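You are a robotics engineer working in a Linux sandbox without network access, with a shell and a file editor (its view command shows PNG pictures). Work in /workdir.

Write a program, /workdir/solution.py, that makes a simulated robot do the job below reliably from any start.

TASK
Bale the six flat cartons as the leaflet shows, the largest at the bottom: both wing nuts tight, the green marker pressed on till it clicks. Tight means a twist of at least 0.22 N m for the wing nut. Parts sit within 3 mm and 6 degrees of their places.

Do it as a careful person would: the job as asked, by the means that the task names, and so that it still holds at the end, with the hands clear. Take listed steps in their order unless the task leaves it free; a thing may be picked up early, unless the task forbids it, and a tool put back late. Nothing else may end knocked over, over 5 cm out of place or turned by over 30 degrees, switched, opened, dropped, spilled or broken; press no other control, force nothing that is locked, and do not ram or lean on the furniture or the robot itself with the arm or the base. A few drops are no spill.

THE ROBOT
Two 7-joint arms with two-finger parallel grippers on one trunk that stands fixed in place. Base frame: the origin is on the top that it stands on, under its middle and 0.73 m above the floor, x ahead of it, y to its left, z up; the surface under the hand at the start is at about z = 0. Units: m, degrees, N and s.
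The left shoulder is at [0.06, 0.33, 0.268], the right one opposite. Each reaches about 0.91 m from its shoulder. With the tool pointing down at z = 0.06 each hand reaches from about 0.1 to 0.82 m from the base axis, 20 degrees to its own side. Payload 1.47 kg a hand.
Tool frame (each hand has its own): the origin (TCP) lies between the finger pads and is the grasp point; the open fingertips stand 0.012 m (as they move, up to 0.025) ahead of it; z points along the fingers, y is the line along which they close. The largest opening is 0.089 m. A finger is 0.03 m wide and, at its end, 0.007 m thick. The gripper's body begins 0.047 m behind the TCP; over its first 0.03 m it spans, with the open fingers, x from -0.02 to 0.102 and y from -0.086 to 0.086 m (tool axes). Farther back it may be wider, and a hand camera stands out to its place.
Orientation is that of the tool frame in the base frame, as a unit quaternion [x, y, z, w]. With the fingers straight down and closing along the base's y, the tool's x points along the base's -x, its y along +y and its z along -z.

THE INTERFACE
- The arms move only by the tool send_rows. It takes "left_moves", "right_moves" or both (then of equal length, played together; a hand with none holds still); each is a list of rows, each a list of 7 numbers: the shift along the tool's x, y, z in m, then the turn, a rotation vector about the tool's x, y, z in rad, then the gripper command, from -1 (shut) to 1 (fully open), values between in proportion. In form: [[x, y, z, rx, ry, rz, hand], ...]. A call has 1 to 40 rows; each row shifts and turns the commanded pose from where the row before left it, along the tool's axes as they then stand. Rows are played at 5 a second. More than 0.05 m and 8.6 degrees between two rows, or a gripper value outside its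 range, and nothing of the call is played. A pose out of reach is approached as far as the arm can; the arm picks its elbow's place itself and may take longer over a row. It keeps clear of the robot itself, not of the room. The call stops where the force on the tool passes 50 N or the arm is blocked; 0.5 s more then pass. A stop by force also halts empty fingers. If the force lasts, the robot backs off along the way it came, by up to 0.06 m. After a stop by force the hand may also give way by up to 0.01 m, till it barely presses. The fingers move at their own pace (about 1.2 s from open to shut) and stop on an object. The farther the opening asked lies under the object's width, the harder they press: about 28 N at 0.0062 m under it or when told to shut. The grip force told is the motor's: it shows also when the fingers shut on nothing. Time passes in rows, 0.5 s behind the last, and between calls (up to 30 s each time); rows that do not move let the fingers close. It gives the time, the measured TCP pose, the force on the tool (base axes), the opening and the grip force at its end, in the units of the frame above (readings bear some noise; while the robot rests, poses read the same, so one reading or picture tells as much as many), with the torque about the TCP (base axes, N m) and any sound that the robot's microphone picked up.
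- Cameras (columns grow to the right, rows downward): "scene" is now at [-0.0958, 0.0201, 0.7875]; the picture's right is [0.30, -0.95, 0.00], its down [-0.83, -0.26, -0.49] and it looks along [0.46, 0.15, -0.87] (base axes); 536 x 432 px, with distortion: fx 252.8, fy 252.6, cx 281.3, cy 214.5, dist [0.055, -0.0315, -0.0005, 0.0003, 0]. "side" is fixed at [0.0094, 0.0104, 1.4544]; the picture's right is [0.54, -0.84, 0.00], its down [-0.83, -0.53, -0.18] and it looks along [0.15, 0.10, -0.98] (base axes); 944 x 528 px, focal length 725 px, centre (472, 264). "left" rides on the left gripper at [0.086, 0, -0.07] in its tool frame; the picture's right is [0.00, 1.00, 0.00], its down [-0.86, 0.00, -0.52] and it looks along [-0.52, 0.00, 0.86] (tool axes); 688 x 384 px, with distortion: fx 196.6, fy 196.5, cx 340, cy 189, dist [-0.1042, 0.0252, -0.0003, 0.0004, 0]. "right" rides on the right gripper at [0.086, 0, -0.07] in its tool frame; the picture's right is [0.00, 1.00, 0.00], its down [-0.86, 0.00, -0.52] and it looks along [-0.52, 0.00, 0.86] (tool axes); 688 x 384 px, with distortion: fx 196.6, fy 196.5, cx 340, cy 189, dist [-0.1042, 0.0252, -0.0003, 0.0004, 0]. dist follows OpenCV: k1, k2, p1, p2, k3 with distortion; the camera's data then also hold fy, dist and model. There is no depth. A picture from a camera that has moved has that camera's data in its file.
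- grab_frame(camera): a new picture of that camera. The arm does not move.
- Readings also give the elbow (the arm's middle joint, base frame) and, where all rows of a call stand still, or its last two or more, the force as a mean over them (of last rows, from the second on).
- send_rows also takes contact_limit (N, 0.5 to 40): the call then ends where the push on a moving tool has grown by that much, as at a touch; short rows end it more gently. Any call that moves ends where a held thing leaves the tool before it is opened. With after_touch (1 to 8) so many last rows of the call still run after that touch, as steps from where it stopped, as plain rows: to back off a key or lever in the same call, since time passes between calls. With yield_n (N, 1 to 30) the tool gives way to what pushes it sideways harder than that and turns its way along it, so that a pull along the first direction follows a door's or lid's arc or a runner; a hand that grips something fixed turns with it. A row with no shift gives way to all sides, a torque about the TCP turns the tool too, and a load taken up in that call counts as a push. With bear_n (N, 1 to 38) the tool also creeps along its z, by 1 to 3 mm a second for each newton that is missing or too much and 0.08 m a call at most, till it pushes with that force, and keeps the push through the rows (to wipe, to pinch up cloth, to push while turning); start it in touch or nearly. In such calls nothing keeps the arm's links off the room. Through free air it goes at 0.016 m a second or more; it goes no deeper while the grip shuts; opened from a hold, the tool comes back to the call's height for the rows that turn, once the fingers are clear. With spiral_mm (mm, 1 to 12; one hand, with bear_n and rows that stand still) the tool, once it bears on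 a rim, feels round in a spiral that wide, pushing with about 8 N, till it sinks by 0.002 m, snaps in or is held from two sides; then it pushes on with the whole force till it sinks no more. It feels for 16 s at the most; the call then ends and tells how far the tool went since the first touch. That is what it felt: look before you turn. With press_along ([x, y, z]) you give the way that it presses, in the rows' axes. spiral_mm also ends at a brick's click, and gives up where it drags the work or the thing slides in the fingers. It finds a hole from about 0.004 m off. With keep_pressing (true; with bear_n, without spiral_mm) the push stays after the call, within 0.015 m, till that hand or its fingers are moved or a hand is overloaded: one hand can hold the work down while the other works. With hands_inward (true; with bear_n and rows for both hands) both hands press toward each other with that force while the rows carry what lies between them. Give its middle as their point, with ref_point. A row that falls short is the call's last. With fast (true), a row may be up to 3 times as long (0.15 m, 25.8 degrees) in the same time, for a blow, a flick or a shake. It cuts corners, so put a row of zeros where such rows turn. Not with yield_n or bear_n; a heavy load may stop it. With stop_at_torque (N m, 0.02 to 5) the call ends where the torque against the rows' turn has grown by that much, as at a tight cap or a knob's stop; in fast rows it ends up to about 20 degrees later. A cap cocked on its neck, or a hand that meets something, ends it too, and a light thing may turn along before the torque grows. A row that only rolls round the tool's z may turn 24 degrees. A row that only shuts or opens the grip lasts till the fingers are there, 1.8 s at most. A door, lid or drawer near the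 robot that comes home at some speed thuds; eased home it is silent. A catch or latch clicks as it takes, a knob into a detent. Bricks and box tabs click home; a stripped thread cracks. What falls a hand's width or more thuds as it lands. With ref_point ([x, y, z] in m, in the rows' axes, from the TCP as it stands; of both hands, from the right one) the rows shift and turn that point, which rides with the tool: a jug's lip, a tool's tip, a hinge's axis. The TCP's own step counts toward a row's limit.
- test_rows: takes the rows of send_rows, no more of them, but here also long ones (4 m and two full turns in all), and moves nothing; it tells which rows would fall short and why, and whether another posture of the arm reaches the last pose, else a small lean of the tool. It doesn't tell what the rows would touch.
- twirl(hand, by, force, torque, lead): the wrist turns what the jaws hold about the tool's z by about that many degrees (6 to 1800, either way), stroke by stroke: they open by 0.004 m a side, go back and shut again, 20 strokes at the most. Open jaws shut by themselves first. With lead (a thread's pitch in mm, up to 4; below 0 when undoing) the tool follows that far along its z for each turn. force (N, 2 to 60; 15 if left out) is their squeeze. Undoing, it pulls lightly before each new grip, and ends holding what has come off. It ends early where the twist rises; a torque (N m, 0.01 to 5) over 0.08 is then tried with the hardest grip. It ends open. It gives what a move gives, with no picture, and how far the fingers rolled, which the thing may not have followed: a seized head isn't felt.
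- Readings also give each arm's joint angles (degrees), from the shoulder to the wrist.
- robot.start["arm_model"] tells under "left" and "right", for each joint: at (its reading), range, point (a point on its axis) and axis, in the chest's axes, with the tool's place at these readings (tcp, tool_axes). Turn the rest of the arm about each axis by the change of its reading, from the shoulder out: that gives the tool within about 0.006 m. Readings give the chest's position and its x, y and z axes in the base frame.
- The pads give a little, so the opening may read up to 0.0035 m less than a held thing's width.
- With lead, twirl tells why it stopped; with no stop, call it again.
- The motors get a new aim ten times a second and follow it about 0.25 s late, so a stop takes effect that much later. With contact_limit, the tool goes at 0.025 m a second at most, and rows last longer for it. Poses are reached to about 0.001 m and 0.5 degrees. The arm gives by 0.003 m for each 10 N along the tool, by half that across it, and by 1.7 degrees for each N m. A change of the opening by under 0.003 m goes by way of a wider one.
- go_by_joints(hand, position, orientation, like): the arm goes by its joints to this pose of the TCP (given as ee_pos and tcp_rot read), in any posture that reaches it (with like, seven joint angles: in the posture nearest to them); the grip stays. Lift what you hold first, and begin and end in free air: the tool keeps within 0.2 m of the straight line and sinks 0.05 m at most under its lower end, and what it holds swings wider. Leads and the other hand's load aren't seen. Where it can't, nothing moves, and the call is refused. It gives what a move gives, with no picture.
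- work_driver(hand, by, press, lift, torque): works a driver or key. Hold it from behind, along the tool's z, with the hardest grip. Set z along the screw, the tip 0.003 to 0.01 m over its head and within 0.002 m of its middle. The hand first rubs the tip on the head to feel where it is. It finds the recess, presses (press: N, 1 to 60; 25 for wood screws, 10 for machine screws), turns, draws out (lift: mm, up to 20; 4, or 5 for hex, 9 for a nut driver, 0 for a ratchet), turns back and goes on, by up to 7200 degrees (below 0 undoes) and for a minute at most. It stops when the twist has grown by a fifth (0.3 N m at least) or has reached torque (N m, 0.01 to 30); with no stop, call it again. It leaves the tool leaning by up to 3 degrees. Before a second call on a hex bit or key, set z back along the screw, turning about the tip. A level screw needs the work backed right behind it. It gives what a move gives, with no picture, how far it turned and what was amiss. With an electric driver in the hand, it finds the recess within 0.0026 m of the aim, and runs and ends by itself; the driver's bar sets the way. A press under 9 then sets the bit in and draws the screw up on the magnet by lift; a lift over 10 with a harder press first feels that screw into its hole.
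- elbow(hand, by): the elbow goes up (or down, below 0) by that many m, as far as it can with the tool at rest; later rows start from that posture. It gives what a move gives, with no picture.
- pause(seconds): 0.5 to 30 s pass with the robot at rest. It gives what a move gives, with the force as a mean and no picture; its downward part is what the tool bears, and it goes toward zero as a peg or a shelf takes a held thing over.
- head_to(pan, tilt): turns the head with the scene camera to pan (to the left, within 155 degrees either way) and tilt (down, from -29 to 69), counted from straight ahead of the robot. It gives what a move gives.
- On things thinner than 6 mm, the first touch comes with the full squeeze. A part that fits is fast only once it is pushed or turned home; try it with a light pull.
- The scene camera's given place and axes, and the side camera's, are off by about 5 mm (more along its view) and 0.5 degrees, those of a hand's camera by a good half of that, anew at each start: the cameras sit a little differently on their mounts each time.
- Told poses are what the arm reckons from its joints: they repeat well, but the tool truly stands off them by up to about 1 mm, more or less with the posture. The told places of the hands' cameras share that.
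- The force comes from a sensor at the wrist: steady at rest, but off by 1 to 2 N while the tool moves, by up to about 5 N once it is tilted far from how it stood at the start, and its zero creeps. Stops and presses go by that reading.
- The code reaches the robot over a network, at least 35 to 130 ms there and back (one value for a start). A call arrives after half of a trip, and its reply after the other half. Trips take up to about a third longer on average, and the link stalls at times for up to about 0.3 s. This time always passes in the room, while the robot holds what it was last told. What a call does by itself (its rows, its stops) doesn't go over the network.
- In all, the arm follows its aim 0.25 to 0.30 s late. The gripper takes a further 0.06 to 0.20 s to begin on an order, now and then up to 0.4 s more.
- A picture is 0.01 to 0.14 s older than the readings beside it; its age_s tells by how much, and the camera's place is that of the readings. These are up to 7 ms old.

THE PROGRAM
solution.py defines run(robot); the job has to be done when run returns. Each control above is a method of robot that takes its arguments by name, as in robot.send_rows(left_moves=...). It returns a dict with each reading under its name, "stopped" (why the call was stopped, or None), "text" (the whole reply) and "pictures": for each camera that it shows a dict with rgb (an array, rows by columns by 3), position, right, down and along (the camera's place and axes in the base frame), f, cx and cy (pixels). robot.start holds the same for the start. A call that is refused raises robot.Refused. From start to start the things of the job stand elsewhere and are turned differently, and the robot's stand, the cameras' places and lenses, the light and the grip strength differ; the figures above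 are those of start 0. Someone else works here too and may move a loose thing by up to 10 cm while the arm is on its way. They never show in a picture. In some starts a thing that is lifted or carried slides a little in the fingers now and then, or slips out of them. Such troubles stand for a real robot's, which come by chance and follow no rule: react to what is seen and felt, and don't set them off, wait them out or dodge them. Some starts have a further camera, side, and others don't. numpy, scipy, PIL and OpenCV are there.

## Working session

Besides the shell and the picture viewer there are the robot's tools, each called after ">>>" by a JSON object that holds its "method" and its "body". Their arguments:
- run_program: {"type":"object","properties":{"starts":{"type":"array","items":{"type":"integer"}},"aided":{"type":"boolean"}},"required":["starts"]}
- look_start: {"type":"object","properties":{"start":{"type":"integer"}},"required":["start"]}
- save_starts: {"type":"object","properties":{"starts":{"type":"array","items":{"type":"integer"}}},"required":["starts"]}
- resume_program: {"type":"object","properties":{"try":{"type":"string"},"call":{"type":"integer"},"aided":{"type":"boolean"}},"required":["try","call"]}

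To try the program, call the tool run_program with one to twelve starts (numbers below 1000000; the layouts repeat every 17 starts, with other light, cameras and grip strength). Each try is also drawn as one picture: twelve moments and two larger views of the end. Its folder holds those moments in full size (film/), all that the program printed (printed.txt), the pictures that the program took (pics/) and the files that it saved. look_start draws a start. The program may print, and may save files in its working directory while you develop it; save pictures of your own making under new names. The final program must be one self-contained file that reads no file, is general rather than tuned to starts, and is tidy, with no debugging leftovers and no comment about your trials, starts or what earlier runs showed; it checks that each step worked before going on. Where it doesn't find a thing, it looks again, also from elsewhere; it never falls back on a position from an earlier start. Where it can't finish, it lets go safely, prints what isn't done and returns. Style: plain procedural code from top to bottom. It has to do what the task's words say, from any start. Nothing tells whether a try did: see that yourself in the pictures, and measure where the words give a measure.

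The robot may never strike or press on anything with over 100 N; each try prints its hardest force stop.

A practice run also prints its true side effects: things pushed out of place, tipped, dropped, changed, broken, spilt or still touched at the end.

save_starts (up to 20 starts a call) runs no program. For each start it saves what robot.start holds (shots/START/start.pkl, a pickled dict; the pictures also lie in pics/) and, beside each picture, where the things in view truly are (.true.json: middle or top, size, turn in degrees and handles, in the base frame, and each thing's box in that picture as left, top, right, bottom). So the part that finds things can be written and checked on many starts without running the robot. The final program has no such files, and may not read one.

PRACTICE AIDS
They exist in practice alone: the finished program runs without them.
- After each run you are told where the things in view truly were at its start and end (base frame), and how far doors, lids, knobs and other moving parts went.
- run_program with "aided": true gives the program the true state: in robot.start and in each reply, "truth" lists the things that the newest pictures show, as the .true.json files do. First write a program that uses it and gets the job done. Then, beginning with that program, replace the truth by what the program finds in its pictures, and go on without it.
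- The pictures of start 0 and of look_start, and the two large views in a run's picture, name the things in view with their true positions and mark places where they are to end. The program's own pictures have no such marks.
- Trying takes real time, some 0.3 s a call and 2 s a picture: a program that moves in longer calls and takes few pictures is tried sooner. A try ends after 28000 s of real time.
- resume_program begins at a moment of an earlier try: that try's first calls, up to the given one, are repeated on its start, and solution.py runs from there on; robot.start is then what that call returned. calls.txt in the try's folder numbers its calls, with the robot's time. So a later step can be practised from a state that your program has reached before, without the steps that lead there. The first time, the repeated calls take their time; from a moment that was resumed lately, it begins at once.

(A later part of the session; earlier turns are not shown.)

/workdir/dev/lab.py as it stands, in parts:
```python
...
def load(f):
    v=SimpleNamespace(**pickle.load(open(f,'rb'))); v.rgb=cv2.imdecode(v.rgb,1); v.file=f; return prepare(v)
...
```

>>> {"method": "run_program", "body": {"starts": [100,101,102,103]}}

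```text
start 100: the program ran to its end; ended at 1484 s after 779 calls; force stops 0; side effects: none; picture: runs/050_start100/film.png
truly, at the start (base frame, m): guide post middle [0.221, 0.039, 0.043], turned 90.0 degrees; guide post middle [0.269, 0.039, 0.043], turned 90.0 degrees; guide post middle [0.221, -0.009, 0.043], turned 90.0 degrees; guide post middle [0.269, -0.009, 0.043], turned 90.0 degrees; large flat carton middle [0.315, 0.672, 0.098], turned 0.0 degrees; large flat carton middle [0.315, 0.604, 0.098], turned 0.0 degrees; medium flat carton middle [0.315, 0.642, 0.086], turned 0.0 degrees; medium flat carton middle [0.315, 0.54, 0.086], turned 0.0 degrees; small flat carton middle [0.315, 0.574, 0.073], turned 0.0 degrees; small flat carton middle [0.315, 0.506, 0.073], turned 0.0 degrees; press bar middle [0.297, 0.099, 0.014], turned -6.0 degrees; wing nut middle [0.337, -0.036, 0.012], turned 66.0 degrees; wing nut middle [0.482, 0.063, 0.012], turned 91.0 degrees; bale marker middle [0.605, -0.004, 0.009], turned -135.0 degrees; leaflet middle [0.618, 0.279, 0.133], turned -91.0 degrees; green return box lid flap middle [0.33, -0.225, 0.002], turned to -0.0 degrees (shut 90.0, open 0.0)
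truly, at the end (base frame, m): guide post middle [0.417, 0.24, 0.043], turned -105.0 degrees; guide post middle [0.214, 0.24, 0.043], turned 83.0 degrees; guide post middle [0.416, 0.36, 0.043], turned -124.0 degrees; guide post middle [0.214, 0.36, 0.043], turned 102.0 degrees; large flat carton middle [0.316, 0.3, 0.024], turned -90.0 degrees; large flat carton middle [0.315, 0.3, 0.03], turned -90.0 degrees; medium flat carton middle [0.316, 0.3, 0.037], turned -90.0 degrees; medium flat carton middle [0.315, 0.299, 0.044], turned -90.0 degrees; small flat carton middle [0.315, 0.3, 0.051], turned -90.0 degrees; small flat carton middle [0.314, 0.3, 0.058], turned -90.0 degrees; press bar middle [0.315, 0.301, 0.076], turned 90.0 degrees; wing nut middle [0.315, 0.181, 0.089], turned 72.0 degrees; wing nut middle [0.315, 0.419, 0.089], turned -160.0 degrees; bale marker middle [0.315, 0.301, 0.087], turned -14.0 degrees; green return box left front ear middle [0.22, -0.569, 0.002], turned to -0.0 degrees (shut 90.0, open 0.0); green return box front wall middle [0.33, -0.572, 0.002], turned to -0.0 degrees (shut 90.0, open 0.0)
truly, parts that move: green return box lid flap turns from 90 (shut) to 0 (open) degrees: -0 at the start, -0 to -0 on the way, -0 at the end; green return box left front ear turns from 90 (shut) to 0 (open) degrees: -0 at the start, -0 to -0 on the way, -0 at the end; green return box left side turns from 90 (shut) to 0 (open) degrees: -0 at the start, -0 to -0 on the way, -0 at the end; green return box lid turns from 90 (shut) to 0 (open) degrees: -0 at the start, -0 to -0 on the way, -0 at the end; green return box left lid wing turns from 90 (shut) to 0 (open) degrees: 0 at the start, 0 to 0 on the way, 0 at the end; green return box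 front wall turns from 90 (shut) to 0 (open) degrees: -0 at the start, -0 to -0 on the way, -0 at the end; green return box right lid wing turns from 90 (shut) to 0 (open) degrees: 0 at the start, 0 to 0 on the way, 0 at the end
Trying again: it slipped out of the fingers.
The bale is done.

start 101: the program ran to its end; ended at 1468 s after 731 calls; force stops 0; side effects: none; picture: runs/050_start101/film.png
truly, at the start (base frame, m): guide post middle [0.221, -0.161, 0.043], turned 90.0 degrees; guide post middle [0.269, -0.161, 0.043], turned 90.0 degrees; guide post middle [0.221, -0.209, 0.043], turned 90.0 degrees; guide post middle [0.269, -0.209, 0.043], turned 90.0 degrees; large flat carton middle [0.315, 0.472, 0.098], turned 0.0 degrees; large flat carton middle [0.315, 0.404, 0.098], turned 0.0 degrees; medium flat carton middle [0.315, 0.442, 0.086], turned 0.0 degrees; medium flat carton middle [0.315, 0.34, 0.086], turned 0.0 degrees; small flat carton middle [0.315, 0.374, 0.073], turned 0.0 degrees; small flat carton middle [0.315, 0.306, 0.073], turned 0.0 degrees; press bar middle [0.245, -0.075, 0.014], turned -15.0 degrees; wing nut middle [0.315, -0.253, 0.012], turned -96.0 degrees; wing nut middle [0.367, -0.299, 0.012], turned 9.0 degrees; bale marker middle [0.43, -0.103, 0.009], turned 83.0 degrees; leaflet middle [0.594, 0.18, 0.133], turned -83.0 degrees
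truly, at the end (base frame, m): guide post middle [0.416, 0.16, 0.043], turned -166.0 degrees; guide post middle [0.214, 0.16, 0.043], turned 149.0 degrees; guide post middle [0.416, 0.04, 0.043], turned 165.0 degrees; guide post middle [0.214, 0.04, 0.043], turned -59.0 degrees; large flat carton middle [0.315, 0.1, 0.024], turned -90.0 degrees; large flat carton middle [0.314, 0.099, 0.03], turned -90.0 degrees; medium flat carton middle [0.315, 0.1, 0.037], turned -90.0 degrees; medium flat carton middle [0.314, 0.1, 0.044], turned -90.0 degrees; small flat carton middle [0.313, 0.1, 0.051], turned -90.0 degrees; small flat carton middle [0.314, 0.1, 0.058], turned -90.0 degrees; press bar middle [0.315, 0.1, 0.076], turned 90.0 degrees; wing nut middle [0.315, 0.219, 0.089], turned -8.0 degrees; wing nut middle [0.315, -0.019, 0.089], turned 4.0 degrees; bale marker middle [0.315, 0.1, 0.087], turned -172.0 degrees; green return box left back ear middle [0.219, -0.594, 0.002], turned to 0.0 degrees (shut 90.0, open 0.0); green return box left lid wing middle [0.232, -0.503, 0.002], turned to 0.0 degrees (shut 90.0, open 0.0)
truly, parts that move: green return box left back ear turns from 90 (shut) to 0 (open) degrees: 0 at the start, 0 to 0 on the way, 0 at the end; green return box left lid wing turns from 90 (shut) to 0 (open) degrees: 0 at the start, 0 to 0 on the way, 0 at the end; green return box lid flap turns from 90 (shut) to 0 (open) degrees: -0 at the start, -0 to -0 on the way, -0 at the end; green return box lid turns from 90 (shut) to 0 (open) degrees: -0 at the start, -0 to -0 on the way, -0 at the end
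The bale is done.

start 102: the program ran to its end; ended at 1541 s after 765 calls; force stops 0; side effects: none; picture: runs/050_start102/film.png
truly, at the start (base frame, m): guide post middle [0.221, -0.111, 0.043], turned 90.0 degrees; guide post middle [0.269, -0.111, 0.043], turned 90.0 degrees; guide post middle [0.221, -0.159, 0.043], turned 90.0 degrees; guide post middle [0.269, -0.159, 0.043], turned 90.0 degrees; large flat carton middle [0.315, 0.522, 0.098], turned 0.0 degrees; large flat carton middle [0.315, 0.454, 0.098], turned 0.0 degrees; medium flat carton middle [0.315, 0.492, 0.086], turned 0.0 degrees; medium flat carton middle [0.315, 0.39, 0.086], turned 0.0 degrees; small flat carton middle [0.315, 0.424, 0.073], turned 0.0 degrees; small flat carton middle [0.315, 0.356, 0.073], turned 0.0 degrees; press bar middle [0.239, -0.042, 0.014], turned 5.0 degrees; wing nut middle [0.348, -0.128, 0.012], turned -134.0 degrees; wing nut middle [0.431, -0.255, 0.012], turned -138.0 degrees; bale marker middle [0.528, -0.097, 0.009], turned -40.0 degrees; leaflet middle [0.569, 0.198, 0.133], turned -95.0 degrees
truly, at the end (base frame, m): guide post middle [0.214, 0.09, 0.043], turned 56.0 degrees; guide post middle [0.214, 0.21, 0.043], turned -101.0 degrees; guide post middle [0.416, 0.09, 0.043], turned -180.0 degrees; guide post middle [0.416, 0.211, 0.043], turned -179.0 degrees; large flat carton middle [0.315, 0.151, 0.024], turned -90.0 degrees; large flat carton middle [0.316, 0.151, 0.03], turned -90.0 degrees; medium flat carton middle [0.315, 0.15, 0.037], turned -90.0 degrees; medium flat carton middle [0.316, 0.151, 0.044], turned -90.0 degrees; small flat carton middle [0.317, 0.15, 0.051], turned -90.0 degrees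; small flat carton middle [0.316, 0.15, 0.058], turned -90.0 degrees; press bar middle [0.315, 0.151, 0.076], turned -90.0 degrees; wing nut middle [0.315, 0.269, 0.089], turned -158.0 degrees; wing nut middle [0.315, 0.031, 0.089], turned 166.0 degrees; bale marker middle [0.315, 0.151, 0.087], turned -40.0 degrees; green return box left back ear middle [0.22, -0.544, 0.002], turned to 0.0 degrees (shut 90.0, open 0.0); green return box left side middle [0.22, -0.632, 0.002], turned to -0.0 degrees (shut 90.0, open 0.0)
truly, parts that move: green return box left back ear turns from 90 (shut) to 0 (open) degrees: 0 at the start, 0 to 0 on the way, 0 at the end; green return box left side turns from 90 (shut) to 0 (open) degrees: -0 at the start, -0 to -0 on the way, -0 at the end; green return box lid flap turns from 90 (shut) to 0 (open) degrees: -0 at the start, -0 to -0 on the way, -0 at the end; green return box lid turns from 90 (shut) to 0 (open) degrees: -0 at the start, -0 to -0 on the way, -0 at the end; green return box left lid wing turns from 90 (shut) to 0 (open) degrees: 0 at the start, 0 to 0 on the way, 0 at the end; green return box back wall turns from 90 (shut) to 0 (open) degrees: -0 at the start, -0 to -0 on the way, -0 at the end; green return box right lid wing turns from 90 (shut) to 0 (open) degrees: 0 at the start, 0 to 0 on the way, 0 at the end
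The bale is done.

start 103: the program ran to its end; ended at 1343 s after 674 calls; force stops 0; side effects: none; picture: runs/050_start103/film.png
truly, at the start (base frame, m): guide post middle [0.221, -0.161, 0.043], turned 90.0 degrees; guide post middle [0.269, -0.161, 0.043], turned 90.0 degrees; guide post middle [0.221, -0.209, 0.043], turned 90.0 degrees; guide post middle [0.269, -0.209, 0.043], turned 90.0 degrees; large flat carton middle [0.315, 0.472, 0.098], turned 0.0 degrees; large flat carton middle [0.315, 0.404, 0.098], turned 0.0 degrees; medium flat carton middle [0.315, 0.442, 0.086], turned 0.0 degrees; medium flat carton middle [0.315, 0.34, 0.086], turned 0.0 degrees; small flat carton middle [0.315, 0.374, 0.073], turned 0.0 degrees; small flat carton middle [0.315, 0.306, 0.073], turned 0.0 degrees; press bar middle [0.34, -0.099, 0.014], turned -7.0 degrees; wing nut middle [0.209, -0.278, 0.012], turned 68.0 degrees; wing nut middle [0.296, -0.263, 0.012], turned 113.0 degrees; bale marker middle [0.462, -0.188, 0.009], turned 140.0 degrees; leaflet middle [0.563, 0.194, 0.133], turned -89.0 degrees
truly, at the end (base frame, m): guide post middle [0.416, 0.16, 0.043], turned -180.0 degrees; guide post middle [0.214, 0.16, 0.043], turned 139.0 degrees; guide post middle [0.417, 0.04, 0.043], turned 173.0 degrees; guide post middle [0.214, 0.04, 0.043], turned -101.0 degrees; large flat carton middle [0.316, 0.1, 0.024], turned -90.0 degrees; large flat carton middle [0.314, 0.1, 0.03], turned -90.0 degrees; medium flat carton middle [0.314, 0.101, 0.037], turned -90.0 degrees; medium flat carton middle [0.314, 0.1, 0.044], turned -90.0 degrees; small flat carton middle [0.314, 0.1, 0.051], turned -90.0 degrees; small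 flat carton middle [0.315, 0.1, 0.058], turned -90.0 degrees; press bar middle [0.314, 0.101, 0.076], turned 90.0 degrees; wing nut middle [0.315, 0.219, 0.089], turned 115.0 degrees; wing nut middle [0.315, -0.019, 0.089], turned 79.0 degrees; bale marker middle [0.314, 0.101, 0.087], turned -117.0 degrees; green return box left back ear middle [0.22, -0.594, 0.002], turned to 0.0 degrees (shut 90.0, open 0.0); green return box left lid wing middle [0.232, -0.503, 0.002], turned to 0.0 degrees (shut 90.0, open 0.0)
truly, parts that move: green return box left back ear turns from 90 (shut) to 0 (open) degrees: 0 at the start, 0 to 0 on the way, 0 at the end; green return box left lid wing turns from 90 (shut) to 0 (open) degrees: 0 at the start, 0 to 0 on the way, 0 at the end; green return box lid flap turns from 90 (shut) to 0 (open) degrees: -0 at the start, -0 to -0 on the way, -0 at the end; green return box lid turns from 90 (shut) to 0 (open) degrees: -0 at the start, -0 to -0 on the way, -0 at the end; green return box right lid wing turns from 90 (shut) to 0 (open) degrees: 0 at the start, 0 to 0 on the way, 0 at the end
The bale is done.
```

View /workdir/runs/050_start100/film.png

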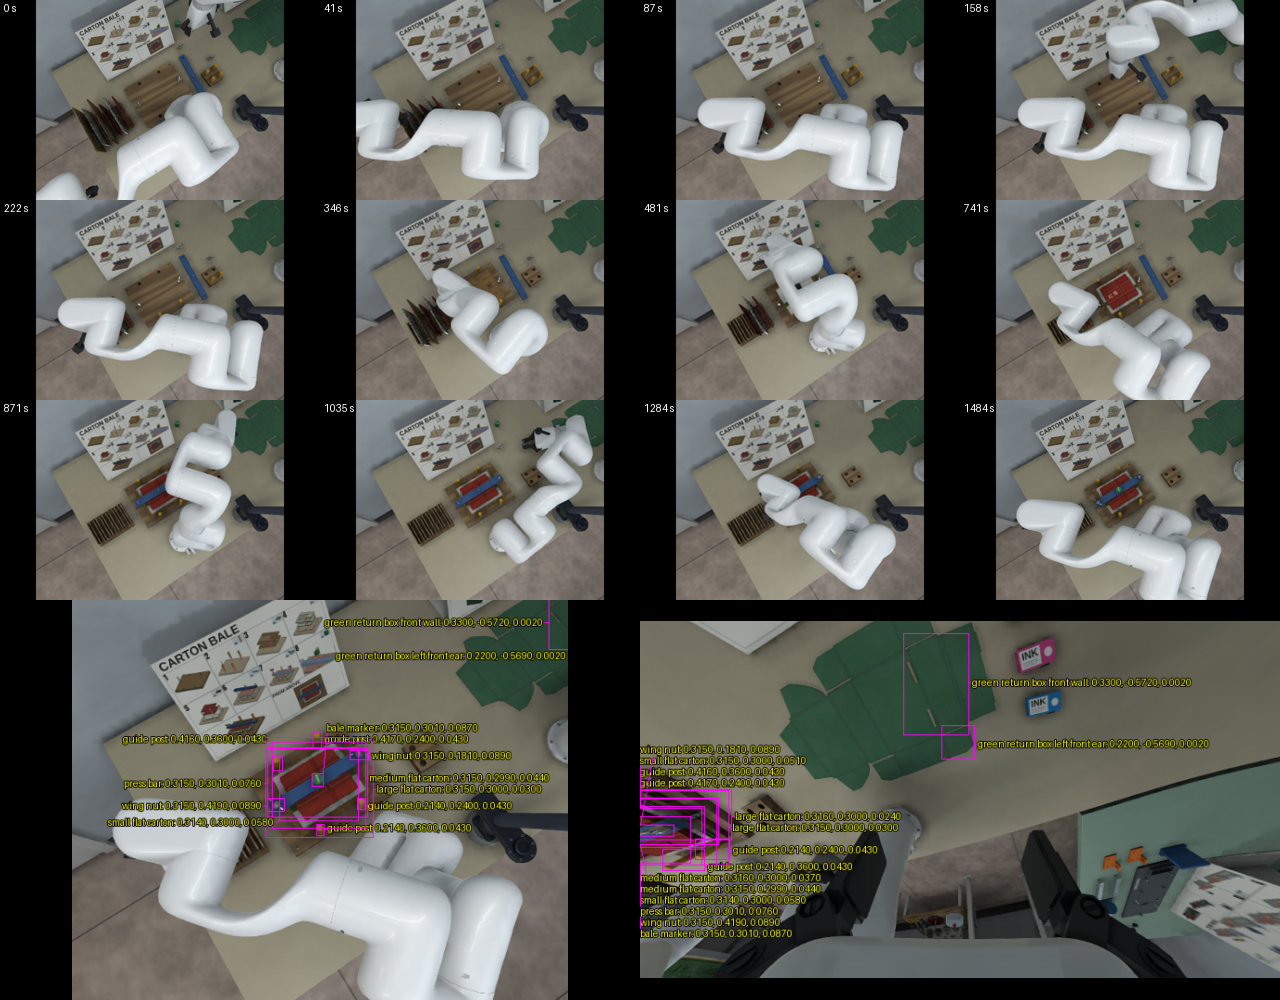

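```bash
cd /workdir; cp solution.py old/solution_050.py
ls runs/050_start100; head -c 1500 runs/050_start100/calls.txt; for s in 100 101 102 103; do grep -n -i "heard\|thud\|crack" runs/050_start$s/calls.txt | head; done
```

```text
calls.txt
film
film.png
pics
printed.txt
solution.py
1 3.4 s go_by_joints
2 6.0 s go_by_joints
3 11.0 s send_rows
4 12.1 s pause
5 12.1 s grab_frame
6 14.4 s send_rows
7 15.4 s pause
8 15.5 s grab_frame
9 17.7 s send_rows
10 18.8 s pause
11 18.8 s grab_frame
12 24.1 s send_rows
13 29.1 s send_rows
14 30.1 s pause
15 30.2 s grab_frame
16 32.4 s send_rows
17 33.5 s pause
18 33.5 s grab_frame
19 40.7 s send_rows
20 41.7 s pause
21 41.8 s grab_frame
22 43.6 s send_rows
23 44.7 s pause
24 44.7 s grab_frame
25 46.2 s send_rows
26 47.2 s pause
27 47.3 s grab_frame
28 49.7 s send_rows
29 51.9 s send_rows
30 53.9 s send_rows
31 56.5 s send_rows
32 58.0 s send_rows
33 63.4 s send_rows
34 64.4 s pause
35 64.5 s grab_frame
36 67.7 s send_rows
37 68.8 s pause
38 68.8 s grab_frame
39 69.7 s send_rows
40 73.1 s send_rows
41 74.3 s elbow
42 75.4 s pause
43 75.4 s grab_frame
44 76.2 s send_rows
45 80.1 s send_rows
46 81.2 s pause
47 81.2 s grab_frame
48 82.6 s send_rows
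49 87.4 s send_rows
50 89.4 s send_rows
51 95.8 s send_rows
52 97.2 s elbow
53 99.0 s send_rows
54 101.4 s send_rows
55 102.9 s send_rows
56 109.0 s send_rows
57 110.2 s pause
58 110.2 s grab_frame
59 113.7 s send_rows
60 114.7 s pause
61 114.8 s grab_frame
62 115.6 s send_rows
63 119.0 s send_rows
64 120.1 s pause
65 120.1 s grab_frame
66 123.6 s send_rows
67 124.6 s pause
68 124.7 s grab_frame
69 125.9 s send_rows
70 157.5 s send_rows
71 157.6 s test_rows
72 165.0 s send_rows
73 166.1 s pause
74 166.1 s grab_frame
75 167.1 s send_rows
76 170.1 s send_rows
77 171.5 s send_rows
```

>>> {"method": "run_program", "body": {"starts": [104,105,106]}}

```text
start 104: the program ran to its end; ended at 1453 s after 711 calls; force stops 0; side effects: none; picture: runs/051_start104/film.png
truly, at the start (base frame, m): guide post middle [0.221, -0.161, 0.043], turned 90.0 degrees; guide post middle [0.269, -0.161, 0.043], turned 90.0 degrees; guide post middle [0.221, -0.209, 0.043], turned 90.0 degrees; guide post middle [0.269, -0.209, 0.043], turned 90.0 degrees; large flat carton middle [0.315, 0.472, 0.098], turned 0.0 degrees; large flat carton middle [0.315, 0.404, 0.098], turned 0.0 degrees; medium flat carton middle [0.315, 0.442, 0.086], turned 0.0 degrees; medium flat carton middle [0.315, 0.34, 0.086], turned 0.0 degrees; small flat carton middle [0.315, 0.374, 0.073], turned 0.0 degrees; small flat carton middle [0.315, 0.306, 0.073], turned 0.0 degrees; press bar middle [0.215, -0.096, 0.014], turned 2.0 degrees; wing nut middle [0.38, -0.279, 0.012], turned 95.0 degrees; wing nut middle [0.44, -0.128, 0.012], turned -96.0 degrees; bale marker middle [0.645, -0.139, 0.009], turned 47.0 degrees; leaflet middle [0.58, 0.137, 0.133], turned -97.0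 degrees
truly, at the end (base frame, m): guide post middle [0.417, 0.16, 0.043], turned -165.0 degrees; guide post middle [0.214, 0.16, 0.043], turned 94.0 degrees; guide post middle [0.417, 0.04, 0.043], turned -51.0 degrees; guide post middle [0.214, 0.04, 0.043], turned 33.0 degrees; large flat carton middle [0.316, 0.099, 0.024], turned -90.0 degrees; large flat carton middle [0.315, 0.1, 0.03], turned -90.0 degrees; medium flat carton middle [0.316, 0.099, 0.037], turned -90.0 degrees; medium flat carton middle [0.315, 0.099, 0.044], turned -91.0 degrees; small flat carton middle [0.313, 0.099, 0.051], turned -90.0 degrees; small flat carton middle [0.316, 0.1, 0.058], turned -90.0 degrees; press bar middle [0.315, 0.1, 0.076], turned 90.0 degrees; wing nut middle [0.315, 0.219, 0.089], turned -143.0 degrees; wing nut middle [0.315, -0.019, 0.089], turned -42.0 degrees; bale marker middle [0.315, 0.1, 0.087], turned 123.0 degrees; green return box left back ear middle [0.219, -0.594, 0.002], turned to 0.0 degrees (shut 90.0, open 0.0); green return box left lid wing middle [0.232, -0.503, 0.002], turned to 0.0 degrees (shut 90.0, open 0.0)
truly, parts that move: green return box left back ear turns from 90 (shut) to 0 (open) degrees: 0 at the start, 0 to 0 on the way, 0 at the end; green return box left lid wing turns from 90 (shut) to 0 (open) degrees: 0 at the start, 0 to 0 on the way, 0 at the end; green return box lid flap turns from 90 (shut) to 0 (open) degrees: -0 at the start, -0 to -0 on the way, -0 at the end; green return box lid turns from 90 (shut) to 0 (open) degrees: -0 at the start, -0 to -0 on the way, -0 at the end; green return box right lid wing turns from 90 (shut) to 0 (open) degrees: 0 at the start, 0 to 0 on the way, 0 at the end
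The bale is done.

start 105: the program ran to its end; ended at 1399 s after 687 calls; force stops 0; side effects: none; picture: runs/051_start105/film.png
truly, at the start (base frame, m): guide post middle [0.171, -0.111, 0.043], turned 90.0 degrees; guide post middle [0.219, -0.111, 0.043], turned 90.0 degrees; guide post middle [0.171, -0.159, 0.043], turned 90.0 degrees; guide post middle [0.219, -0.159, 0.043], turned 90.0 degrees; large flat carton middle [0.265, 0.522, 0.098], turned 0.0 degrees; large flat carton middle [0.265, 0.454, 0.098], turned 0.0 degrees; medium flat carton middle [0.265, 0.492, 0.086], turned 0.0 degrees; medium flat carton middle [0.265, 0.39, 0.086], turned 0.0 degrees; small flat carton middle [0.265, 0.424, 0.073], turned 0.0 degrees; small flat carton middle [0.265, 0.356, 0.073], turned 0.0 degrees; press bar middle [0.257, -0.034, 0.014], turned -3.0 degrees; wing nut middle [0.334, -0.148, 0.012], turned -24.0 degrees; wing nut middle [0.343, -0.247, 0.012], turned 144.0 degrees; bale marker middle [0.396, -0.181, 0.009], turned 137.0 degrees; leaflet middle [0.554, 0.109, 0.133], turned -94.0 degrees
truly, at the end (base frame, m): guide post middle [0.164, 0.21, 0.043], turned 11.0 degrees; guide post middle [0.164, 0.09, 0.043], turned -169.0 degrees; guide post middle [0.367, 0.09, 0.043], turned -45.0 degrees; guide post middle [0.367, 0.211, 0.043], turned -45.0 degrees; large flat carton middle [0.266, 0.15, 0.024], turned -90.0 degrees; large flat carton middle [0.265, 0.15, 0.03], turned -90.0 degrees; medium flat carton middle [0.266, 0.15, 0.037], turned -90.0 degrees; medium flat carton middle [0.266, 0.149, 0.044], turned -90.0 degrees; small flat carton middle [0.265, 0.15, 0.051], turned -90.0 degrees;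 small flat carton middle [0.266, 0.151, 0.058], turned -90.0 degrees; press bar middle [0.265, 0.15, 0.076], turned 90.0 degrees; wing nut middle [0.265, 0.031, 0.089], turned -18.0 degrees; wing nut middle [0.265, 0.269, 0.089], turned -88.0 degrees; bale marker middle [0.265, 0.15, 0.087], turned -73.0 degrees; green return box back wall middle [0.28, -0.541, 0.002], turned to -0.0 degrees (shut 90.0, open 0.0); green return box left back ear middle [0.17, -0.544, 0.002], turned to 0.0 degrees (shut 90.0, open 0.0)
truly, parts that move: green return box back wall turns from 90 (shut) to 0 (open) degrees: -0 at the start, -0 to -0 on the way, -0 at the end; green return box lid flap turns from 90 (shut) to 0 (open) degrees: -0 at the start, -0 to -0 on the way, -0 at the end; green return box right lid wing turns from 90 (shut) to 0 (open) degrees: 0 at the start, 0 to 0 on the way, 0 at the end; green return box left lid wing turns from 90 (shut) to 0 (open) degrees: 0 at the start, 0 to 0 on the way, 0 at the end; green return box left back ear turns from 90 (shut) to 0 (open) degrees: 0 at the start, 0 to 0 on the way, 0 at the end; green return box lid turns from 90 (shut) to 0 (open) degrees: -0 at the start, -0 to -0 on the way, -0 at the end
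The bale is done.

start 106: the program ran to its end; ended at 1413 s after 727 calls; force stops 0; side effects: none; picture: runs/051_start106/film.png
truly, at the start (base frame, m): guide post middle [0.221, -0.111, 0.043], turned 90.0 degrees; guide post middle [0.269, -0.111, 0.043], turned 90.0 degrees; guide post middle [0.221, -0.159, 0.043], turned 90.0 degrees; guide post middle [0.269, -0.159, 0.043], turned 90.0 degrees; large flat carton middle [0.315, 0.522, 0.098], turned 0.0 degrees; large flat carton middle [0.315, 0.454, 0.098], turned 0.0 degrees; medium flat carton middle [0.315, 0.492, 0.086], turned 0.0 degrees; medium flat carton middle [0.315, 0.39, 0.086], turned 0.0 degrees; small flat carton middle [0.315, 0.424, 0.073], turned 0.0 degrees; small flat carton middle [0.315, 0.356, 0.073], turned 0.0 degrees; press bar middle [0.363, -0.028, 0.014], turned -5.0 degrees; wing nut middle [0.159, -0.205, 0.012], turned -10.0 degrees; wing nut middle [0.379, -0.1, 0.012], turned 84.0 degrees; bale marker middle [0.499, -0.106, 0.009], turned 80.0 degrees; leaflet middle [0.614, 0.15, 0.133], turned -90.0 degrees
truly, at the end (base frame, m): guide post middle [0.214, 0.09, 0.043], turned 131.0 degrees; guide post middle [0.214, 0.21, 0.043], turned 169.0 degrees; guide post middle [0.417, 0.091, 0.043], turned -60.0 degrees; guide post middle [0.417, 0.21, 0.043], turned 0.0 degrees; large flat carton middle [0.316, 0.149, 0.024], turned -90.0 degrees; large flat carton middle [0.316, 0.149, 0.03], turned -90.0 degrees; medium flat carton middle [0.316, 0.15, 0.037], turned -90.0 degrees; medium flat carton middle [0.314, 0.151, 0.044], turned -90.0 degrees; small flat carton middle [0.314, 0.149, 0.051], turned -91.0 degrees; small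 flat carton middle [0.315, 0.149, 0.058], turned -90.0 degrees; press bar middle [0.315, 0.151, 0.076], turned 90.0 degrees; wing nut middle [0.315, 0.269, 0.089], turned 173.0 degrees; wing nut middle [0.315, 0.031, 0.089], turned 141.0 degrees; bale marker middle [0.315, 0.151, 0.087], turned -40.0 degrees; green return box left back ear middle [0.22, -0.544, 0.002], turned to 0.0 degrees (shut 90.0, open 0.0); green return box left side middle [0.22, -0.632, 0.002], turned to -0.0 degrees (shut 90.0, open 0.0)
truly, parts that move: green return box left back ear turns from 90 (shut) to 0 (open) degrees: 0 at the start, 0 to 0 on the way, 0 at the end; green return box left side turns from 90 (shut) to 0 (open) degrees: -0 at the start, -0 to -0 on the way, -0 at the end; green return box lid flap turns from 90 (shut) to 0 (open) degrees: -0 at the start, -0 to -0 on the way, -0 at the end; green return box lid turns from 90 (shut) to 0 (open) degrees: -0 at the start, -0 to -0 on the way, -0 at the end; green return box back wall turns from 90 (shut) to 0 (open) degrees: -0 at the start, -0 to -0 on the way, -0 at the end; green return box left lid wing turns from 90 (shut) to 0 (open) degrees: 0 at the start, 0 to 0 on the way, 0 at the end
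The bale is done.
```

```bash
cd /workdir; cmp solution.py old/solution_050.py && echo same; ls runs | tail -5; for s in 104 105 106; do cat runs/051_start$s/printed.txt; done
```

```text
same
050_start102
050_start103
051_start104
051_start105
051_start106
The bale is done.
The bale is done.
The bale is done.
```

>>> {"method": "run_program", "body": {"starts": [107,108,109]}}

```text
start 107: the program ran to its end; ended at 1409 s after 721 calls; force stops 0; side effects: none; picture: runs/052_start107/film.png
truly, at the start (base frame, m): guide post middle [0.221, -0.161, 0.043], turned 90.0 degrees; guide post middle [0.269, -0.161, 0.043], turned 90.0 degrees; guide post middle [0.221, -0.209, 0.043], turned 90.0 degrees; guide post middle [0.269, -0.209, 0.043], turned 90.0 degrees; large flat carton middle [0.315, 0.472, 0.098], turned 0.0 degrees; large flat carton middle [0.315, 0.404, 0.098], turned 0.0 degrees; medium flat carton middle [0.315, 0.442, 0.086], turned 0.0 degrees; medium flat carton middle [0.315, 0.34, 0.086], turned 0.0 degrees; small flat carton middle [0.315, 0.374, 0.073], turned 0.0 degrees; small flat carton middle [0.315, 0.306, 0.073], turned 0.0 degrees; press bar middle [0.313, -0.304, 0.014], turned -13.0 degrees; wing nut middle [0.327, -0.135, 0.012], turned -109.0 degrees; wing nut middle [0.406, -0.131, 0.012], turned -146.0 degrees; bale marker middle [0.429, -0.207, 0.009], turned 39.0 degrees; leaflet middle [0.578, 0.051, 0.133], turned -95.0 degrees; green return box lid flap middle [0.33, -0.425, 0.002], turned to -0.0 degrees (shut 90.0, open 0.0)
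truly, at the end (base frame, m): guide post middle [0.417, 0.16, 0.043], turned 45.0 degrees; guide post middle [0.214, 0.16, 0.043], turned 105.0 degrees; guide post middle [0.416, 0.04, 0.043], turned -105.0 degrees; guide post middle [0.214, 0.04, 0.043], turned -146.0 degrees; large flat carton middle [0.317, 0.1, 0.024], turned -90.0 degrees; large flat carton middle [0.315, 0.101, 0.03], turned -90.0 degrees; medium flat carton middle [0.315, 0.101, 0.037], turned -90.0 degrees; medium flat carton middle [0.315, 0.1, 0.044], turned -90.0 degrees; small flat carton middle [0.316, 0.101, 0.051], turned -90.0 degrees; small flat carton middle [0.316, 0.101, 0.058], turned -90.0 degrees; press bar middle [0.315, 0.101, 0.076], turned 90.0 degrees; wing nut middle [0.315, 0.219, 0.089], turned 121.0 degrees; wing nut middle [0.315, -0.019, 0.089], turned -124.0 degrees; bale marker middle [0.315, 0.101, 0.087], turned -111.0 degrees; green return box left back ear middle [0.219, -0.594, 0.002], turned to 0.0 degrees (shut 90.0, open 0.0); green return box left lid wing middle [0.232, -0.503, 0.002], turned to 0.0 degrees (shut 90.0, open 0.0)
truly, parts that move: green return box lid flap turns from 90 (shut) to 0 (open) degrees: -0 at the start, -0 to -0 on the way, -0 at the end; green return box left back ear turns from 90 (shut) to 0 (open) degrees: 0 at the start, 0 to 0 on the way, 0 at the end; green return box left lid wing turns from 90 (shut) to 0 (open) degrees: 0 at the start, 0 to 0 on the way, 0 at the end; green return box lid turns from 90 (shut) to 0 (open) degrees: -0 at the start, -0 to -0 on the way, -0 at the end
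The bale is done.

start 108: the program ran to its end; ended at 1448 s after 741 calls; force stops 0; side effects: none; picture: runs/052_start108/film.png
truly, at the start (base frame, m): guide post middle [0.221, 0.039, 0.043], turned 90.0 degrees; guide post middle [0.269, 0.039, 0.043], turned 90.0 degrees; guide post middle [0.221, -0.009, 0.043], turned 90.0 degrees; guide post middle [0.269, -0.009, 0.043], turned 90.0 degrees; large flat carton middle [0.315, 0.672, 0.098], turned 0.0 degrees; large flat carton middle [0.315, 0.604, 0.098], turned 0.0 degrees; medium flat carton middle [0.315, 0.642, 0.086], turned 0.0 degrees; medium flat carton middle [0.315, 0.54, 0.086], turned 0.0 degrees; small flat carton middle [0.315, 0.574, 0.073], turned 0.0 degrees; small flat carton middle [0.315, 0.506, 0.073], turned 0.0 degrees; press bar middle [0.119, -0.07, 0.014], turned -71.0 degrees; wing nut middle [0.332, -0.031, 0.012], turned 120.0 degrees; wing nut middle [0.397, 0.027, 0.012], turned 148.0 degrees; bale marker middle [0.519, -0.023, 0.009], turned 10.0 degrees; leaflet middle [0.597, 0.394, 0.133], turned -85.0 degrees; green return box lid flap middle [0.33, -0.225, 0.002], turned to -0.0 degrees (shut 90.0, open 0.0)
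truly, at the end (base frame, m): guide post middle [0.416, 0.241, 0.043], turned -45.0 degrees; guide post middle [0.214, 0.24, 0.043], turned 32.0 degrees; guide post middle [0.416, 0.36, 0.043], turned -76.0 degrees; guide post middle [0.214, 0.36, 0.043], turned 137.0 degrees; large flat carton middle [0.315, 0.3, 0.024], turned -90.0 degrees; large flat carton middle [0.314, 0.299, 0.03], turned -90.0 degrees; medium flat carton middle [0.314, 0.299, 0.037], turned -90.0 degrees; medium flat carton middle [0.314, 0.299, 0.044], turned -90.0 degrees; small flat carton middle [0.315, 0.299, 0.051], turned -90.0 degrees; small flat carton middle [0.315, 0.299, 0.058], turned -90.0 degrees; press bar middle [0.314, 0.3, 0.076], turned -90.0 degrees; wing nut middle [0.315, 0.419, 0.089], turned 125.0 degrees; wing nut middle [0.315, 0.181, 0.089], turned 72.0 degrees; bale marker middle [0.314, 0.3, 0.087], turned 161.0 degrees; green return box left front ear middle [0.22, -0.569, 0.002], turned to -0.0 degrees (shut 90.0, open 0.0); green return box left side middle [0.22, -0.482, 0.002], turned to -0.0 degrees (shut 90.0, open 0.0)
truly, parts that move: green return box lid flap turns from 90 (shut) to 0 (open) degrees: -0 at the start, -0 to -0 on the way, -0 at the end; green return box left front ear turns from 90 (shut) to 0 (open) degrees: -0 at the start, -0 to -0 on the way, -0 at the end; green return box front wall turns from 90 (shut) to 0 (open) degrees: -0 at the start, -0 to -0 on the way, -0 at the end; green return box lid turns from 90 (shut) to 0 (open) degrees: -0 at the start, -0 to -0 on the way, -0 at the end; green return box right lid wing turns from 90 (shut) to 0 (open) degrees: 0 at the start, 0 to 0 on the way, 0 at the end; green return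 box left lid wing turns from 90 (shut) to 0 (open) degrees: 0 at the start, 0 to 0 on the way, 0 at the end; green return box left side turns from 90 (shut) to 0 (open) degrees: -0 at the start, -0 to -0 on the way, -0 at the end
Trying again: the medium carton could not be picked up.
The bale is done.

start 109: the program ran to its end; ended at 1531 s after 728 calls; force stops 0; side effects: none; picture: runs/052_start109/film.png
truly, at the start (base frame, m): guide post middle [0.221, -0.161, 0.043], turned 90.0 degrees; guide post middle [0.269, -0.161, 0.043], turned 90.0 degrees; guide post middle [0.221, -0.209, 0.043], turned 90.0 degrees; guide post middle [0.269, -0.209, 0.043], turned 90.0 degrees; large flat carton middle [0.315, 0.472, 0.098], turned 0.0 degrees; large flat carton middle [0.315, 0.404, 0.098], turned 0.0 degrees; medium flat carton middle [0.315, 0.442, 0.086], turned 0.0 degrees; medium flat carton middle [0.315, 0.34, 0.086], turned 0.0 degrees; small flat carton middle [0.315, 0.374, 0.073], turned 0.0 degrees; small flat carton middle [0.315, 0.306, 0.073], turned 0.0 degrees; press bar middle [0.328, -0.094, 0.014], turned 0.0 degrees; wing nut middle [0.41, -0.159, 0.012], turned -71.0 degrees; wing nut middle [0.546, -0.088, 0.012], turned -166.0 degrees; bale marker middle [0.491, -0.188, 0.009], turned -6.0 degrees; leaflet middle [0.578, 0.174, 0.133], turned -84.0 degrees
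truly, at the end (base frame, m): guide post middle [0.416, 0.16, 0.043], turned 87.0 degrees; guide post middle [0.214, 0.161, 0.043], turned -169.0 degrees; guide post middle [0.417, 0.04, 0.043], turned 156.0 degrees; guide post middle [0.214, 0.04, 0.043], turned -56.0 degrees; large flat carton middle [0.316, 0.1, 0.024], turned -90.0 degrees; large flat carton middle [0.315, 0.1, 0.03], turned -91.0 degrees; medium flat carton middle [0.314, 0.1, 0.037], turned -90.0 degrees; medium flat carton middle [0.315, 0.1, 0.044], turned -90.0 degrees; small flat carton middle [0.315, 0.101, 0.051], turned -90.0 degrees; small flat carton middle [0.314, 0.1, 0.058], turned -90.0 degrees; press bar middle [0.315, 0.1, 0.076], turned 90.0 degrees; wing nut middle [0.315, -0.019, 0.089], turned 162.0 degrees; wing nut middle [0.315, 0.219, 0.089], turned 105.0 degrees; bale marker middle [0.315, 0.1, 0.087], turned -142.0 degrees; green return box left back ear middle [0.22, -0.594, 0.002], turned to 0.0 degrees (shut 90.0, open 0.0); green return box left lid wing middle [0.232, -0.503, 0.002], turned to 0.0 degrees (shut 90.0, open 0.0)
truly, parts that move: green return box left back ear turns from 90 (shut) to 0 (open) degrees: 0 at the start, 0 to 0 on the way, 0 at the end; green return box left lid wing turns from 90 (shut) to 0 (open) degrees: 0 at the start, 0 to 0 on the way, 0 at the end; green return box lid flap turns from 90 (shut) to 0 (open) degrees: -0 at the start, -0 to -0 on the way, -0 at the end; green return box lid turns from 90 (shut) to 0 (open) degrees: -0 at the start, -0 to -0 on the way, -0 at the end; green return box right lid wing turns from 90 (shut) to 0 (open) degrees: 0 at the start, 0 to 0 on the way, 0 at the end
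The bale is done.
```

```bash
cd /workdir
cmp solution.py old/solution_050.py && echo same
grep -n -i "start [0-9]\|trial\|debug\|TODO\|truth\|pickle\|imwrite\|open(" solution.py | head
for s in 100 108; do echo == $s; cat runs/05*_start$s/printed.txt; ls runs/05*_start$s/pics | wc -l; ls runs/05*_start$s/film; done
grep -v -E "s (send_rows|pause|grab_frame|test_rows|elbow|go_by_joints)$" runs/050_start100/calls.txt | head -20
echo; grep -v -E "s (send_rows|pause|grab_frame|test_rows|elbow|go_by_joints)$" runs/052_start108/calls.txt | head -20
ls runs/052_start108/pics | head -8; cat runs/052_start108/pics/$(ls runs/052_start108/pics | grep json | sed -n 30p) | head -c 700
```

```text
same
605:    def score(trial):
606:        return contrast(views, looks(kind, trial, lift))[0]
== 100
Trying again: it slipped out of the fingers.
The bale is done.
180
00_0s.png
01_41s.png
02_87s.png
03_158s.png
04_222s.png
05_346s.png
06_481s.png
07_741s.png
08_871s.png
09_1035s.png
10_1284s.png
11_1484s.png
== 108
Trying again: the medium carton could not be picked up.
The bale is done.
178
00_0s.png
01_41s.png
02_75s.png
03_164s.png
04_257s.png
05_362s.png
06_497s.png
07_687s.png
08_898s.png
09_1107s.png
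10_1296s.png
11_1448s.png

000_left.json
000_left.png
000_right.json
000_right.png
000_scene.json
000_scene.png
000_side.json
000_side.png
{"position": [0.3187, 0.3594, 0.1387], "right": [-0.0052, -1.0, 0.0077], "down": [-0.6267, 0.0094, 0.7792], "along": [-0.7792, -0.0008, -0.6267], "f": 196.6, "cx": 340.0, "cy": 189.0, "fy": 196.5, "dist": [-0.1042, 0.0252, -0.0003, 0.0004, 0], "model": "radial", "age_s": 0.084}
```

View /workdir/runs/052_start108/film.png

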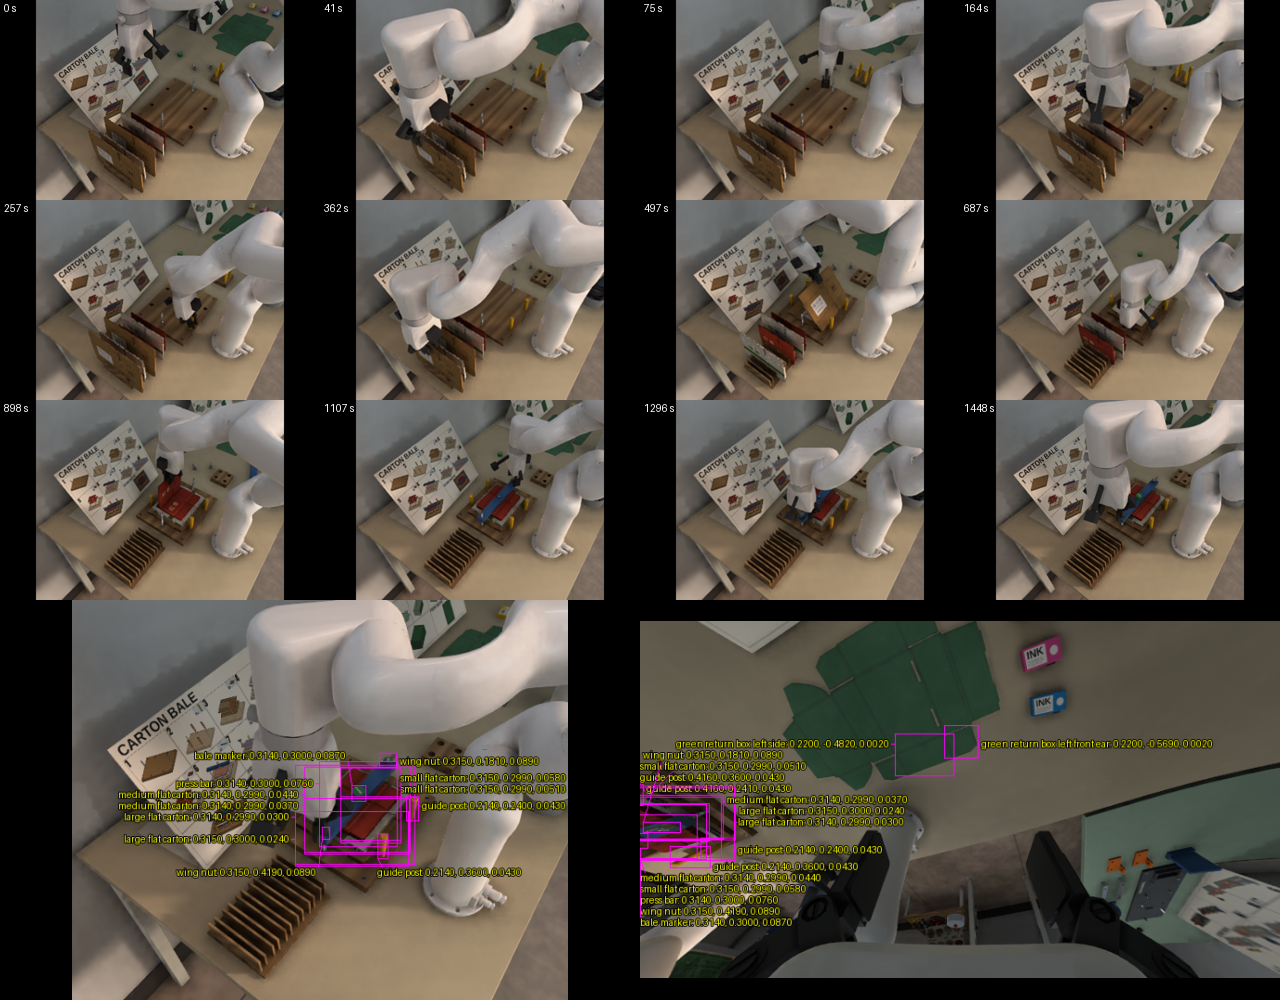

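```bash
cd /workdir; python - <<'E'
import glob,json,os
for run in ('050_start100','052_start108'):
    print(run)
    t={int(l.split()[0]):l.split()[1] for l in open(f'runs/{run}/calls.txt') if 'grab_frame' in l}
    ts=list(t.values())
    fs=sorted(f for f in glob.glob(f'runs/{run}/pics/*.json') if '/000_' not in f and 'true' not in f)
    print(len(ts),len(fs))
    for f,x in zip(fs,ts):
        d=json.load(open(f))
        if run.endswith('100') and float(x)>860 or run.endswith('108') and 520<float(x)<790: print(' ',os.path.basename(f),x,[round(v,2) for v in d['position']])
E
```

```text
050_start100
86 86
  545_left.json 864.2 [0.39, 0.3, 0.28]
  551_left.json 871.8 [0.33, -0.12, 0.17]
  563_right.json 898.5 [0.35, -0.18, 0.4]
  566_right.json 901.8 [0.35, 0.02, 0.4]
  569_right.json 905.1 [0.35, 0.22, 0.4]
  575_left.json 921.1 [0.35, 0.13, 0.4]
  579_left.json 925.9 [0.35, 0.35, 0.4]
  583_left.json 939.6 [0.25, -0.03, 0.18]
  587_left.json 944.7 [0.38, -0.07, 0.18]
  591_left.json 949.8 [0.37, 0.07, 0.18]
  602_left.json 998.8 [0.27, 0.0, 0.19]
  606_left.json 1003.9 [0.41, -0.02, 0.19]
  610_left.json 1009.0 [0.39, 0.11, 0.19]
  628_left.json 1047.6 [0.34, -0.08, 0.2]
  632_left.json 1052.7 [0.48, -0.11, 0.2]
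  636_left.json 1057.8 [0.46, 0.03, 0.2]
  641_left.json 1067.2 [0.41, -0.13, 0.17]
  649_left.json 1080.8 [0.37, 0.25, 0.22]
  653_left.json 1084.5 [0.37, 0.25, 0.2]
  704_left.json 1200.5 [0.46, -0.02, 0.17]
  713_left.json 1216.1 [0.26, 0.49, 0.22]
  717_left.json 1219.7 [0.26, 0.49, 0.2]
  823_left.json 1456.5 [0.55, -0.09, 0.14]
  831_left.json 1469.3 [0.42, 0.3, 0.18]
  835_left.json 1472.7 [0.42, 0.3, 0.16]
052_start108
85 85
  326_left.json 552.1 [0.39, 0.3, 0.28]
  332_right.json 561.3 [0.35, -0.18, 0.4]
  335_right.json 564.9 [0.35, 0.02, 0.4]
  338_right.json 568.5 [0.35, 0.22, 0.4]
  342_left.json 580.5 [0.35, 0.13, 0.4]
  347_left.json 585.6 [0.35, 0.35, 0.4]
  350_left.json 590.5 [0.37, 0.67, 0.4]
  353_left.json 593.6 [0.37, 0.59, 0.4]
  356_left.json 596.3 [0.37, 0.51, 0.4]
  362_left.json 622.7 [0.4, 0.65, 0.3]
  371_left.json 644.4 [0.39, 0.21, 0.21]
  380_left.json 657.9 [0.39, 0.29, 0.28]
  404_left.json 698.8 [0.4, 0.29, 0.28]
  409_left.json 705.0 [0.4, 0.54, 0.3]
  419_left.json 727.0 [0.39, 0.21, 0.21]
  427_left.json 740.8 [0.39, 0.29, 0.28]
  451_left.json 781.4 [0.4, 0.3, 0.28]
  456_left.json 787.4 [0.39, 0.57, 0.28]
```

```bash
cd /workdir; python - <<'E'
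import cv2,numpy as np
L=[('050_start100',n) for n in ('551_left','587_left','606_left','641_left')]+[('052_start108',n) for n in ('350_left','362_left')]
ims=[]
for r,n in L:
    im=cv2.imread(f'runs/{r}/pics/{n}.png'); cv2.putText(im,r[-3:]+' '+n,(5,20),0,0.6,(0,255,255),2); ims.append(im)
cv2.imwrite('retries_sheet.png',np.vstack([np.hstack(ims[i:i+2]) for i in (0,2,4)]))
E
sed -n '551,562p' runs/050_start100/calls.txt; sed -n '324,333p' runs/052_start108/calls.txt
```

```text
551 1002.8 s send_rows
552 1003.9 s pause
553 1003.9 s grab_frame
554 1004.0 s test_rows
555 1007.8 s send_rows
556 1008.9 s pause
557 1009.0 s grab_frame
558 1011.6 s send_rows
559 1011.8 s test_rows
560 1017.2 s send_rows
561 1018.0 s send_rows
562 1020.4 s send_rows
324 629.7 s send_rows
325 634.4 s send_rows
326 635.5 s send_rows
327 643.1 s send_rows
328 644.2 s pause
329 644.4 s grab_frame
330 645.4 s send_rows
331 649.8 s send_rows
332 651.9 s send_rows
333 652.9 s send_rows
```

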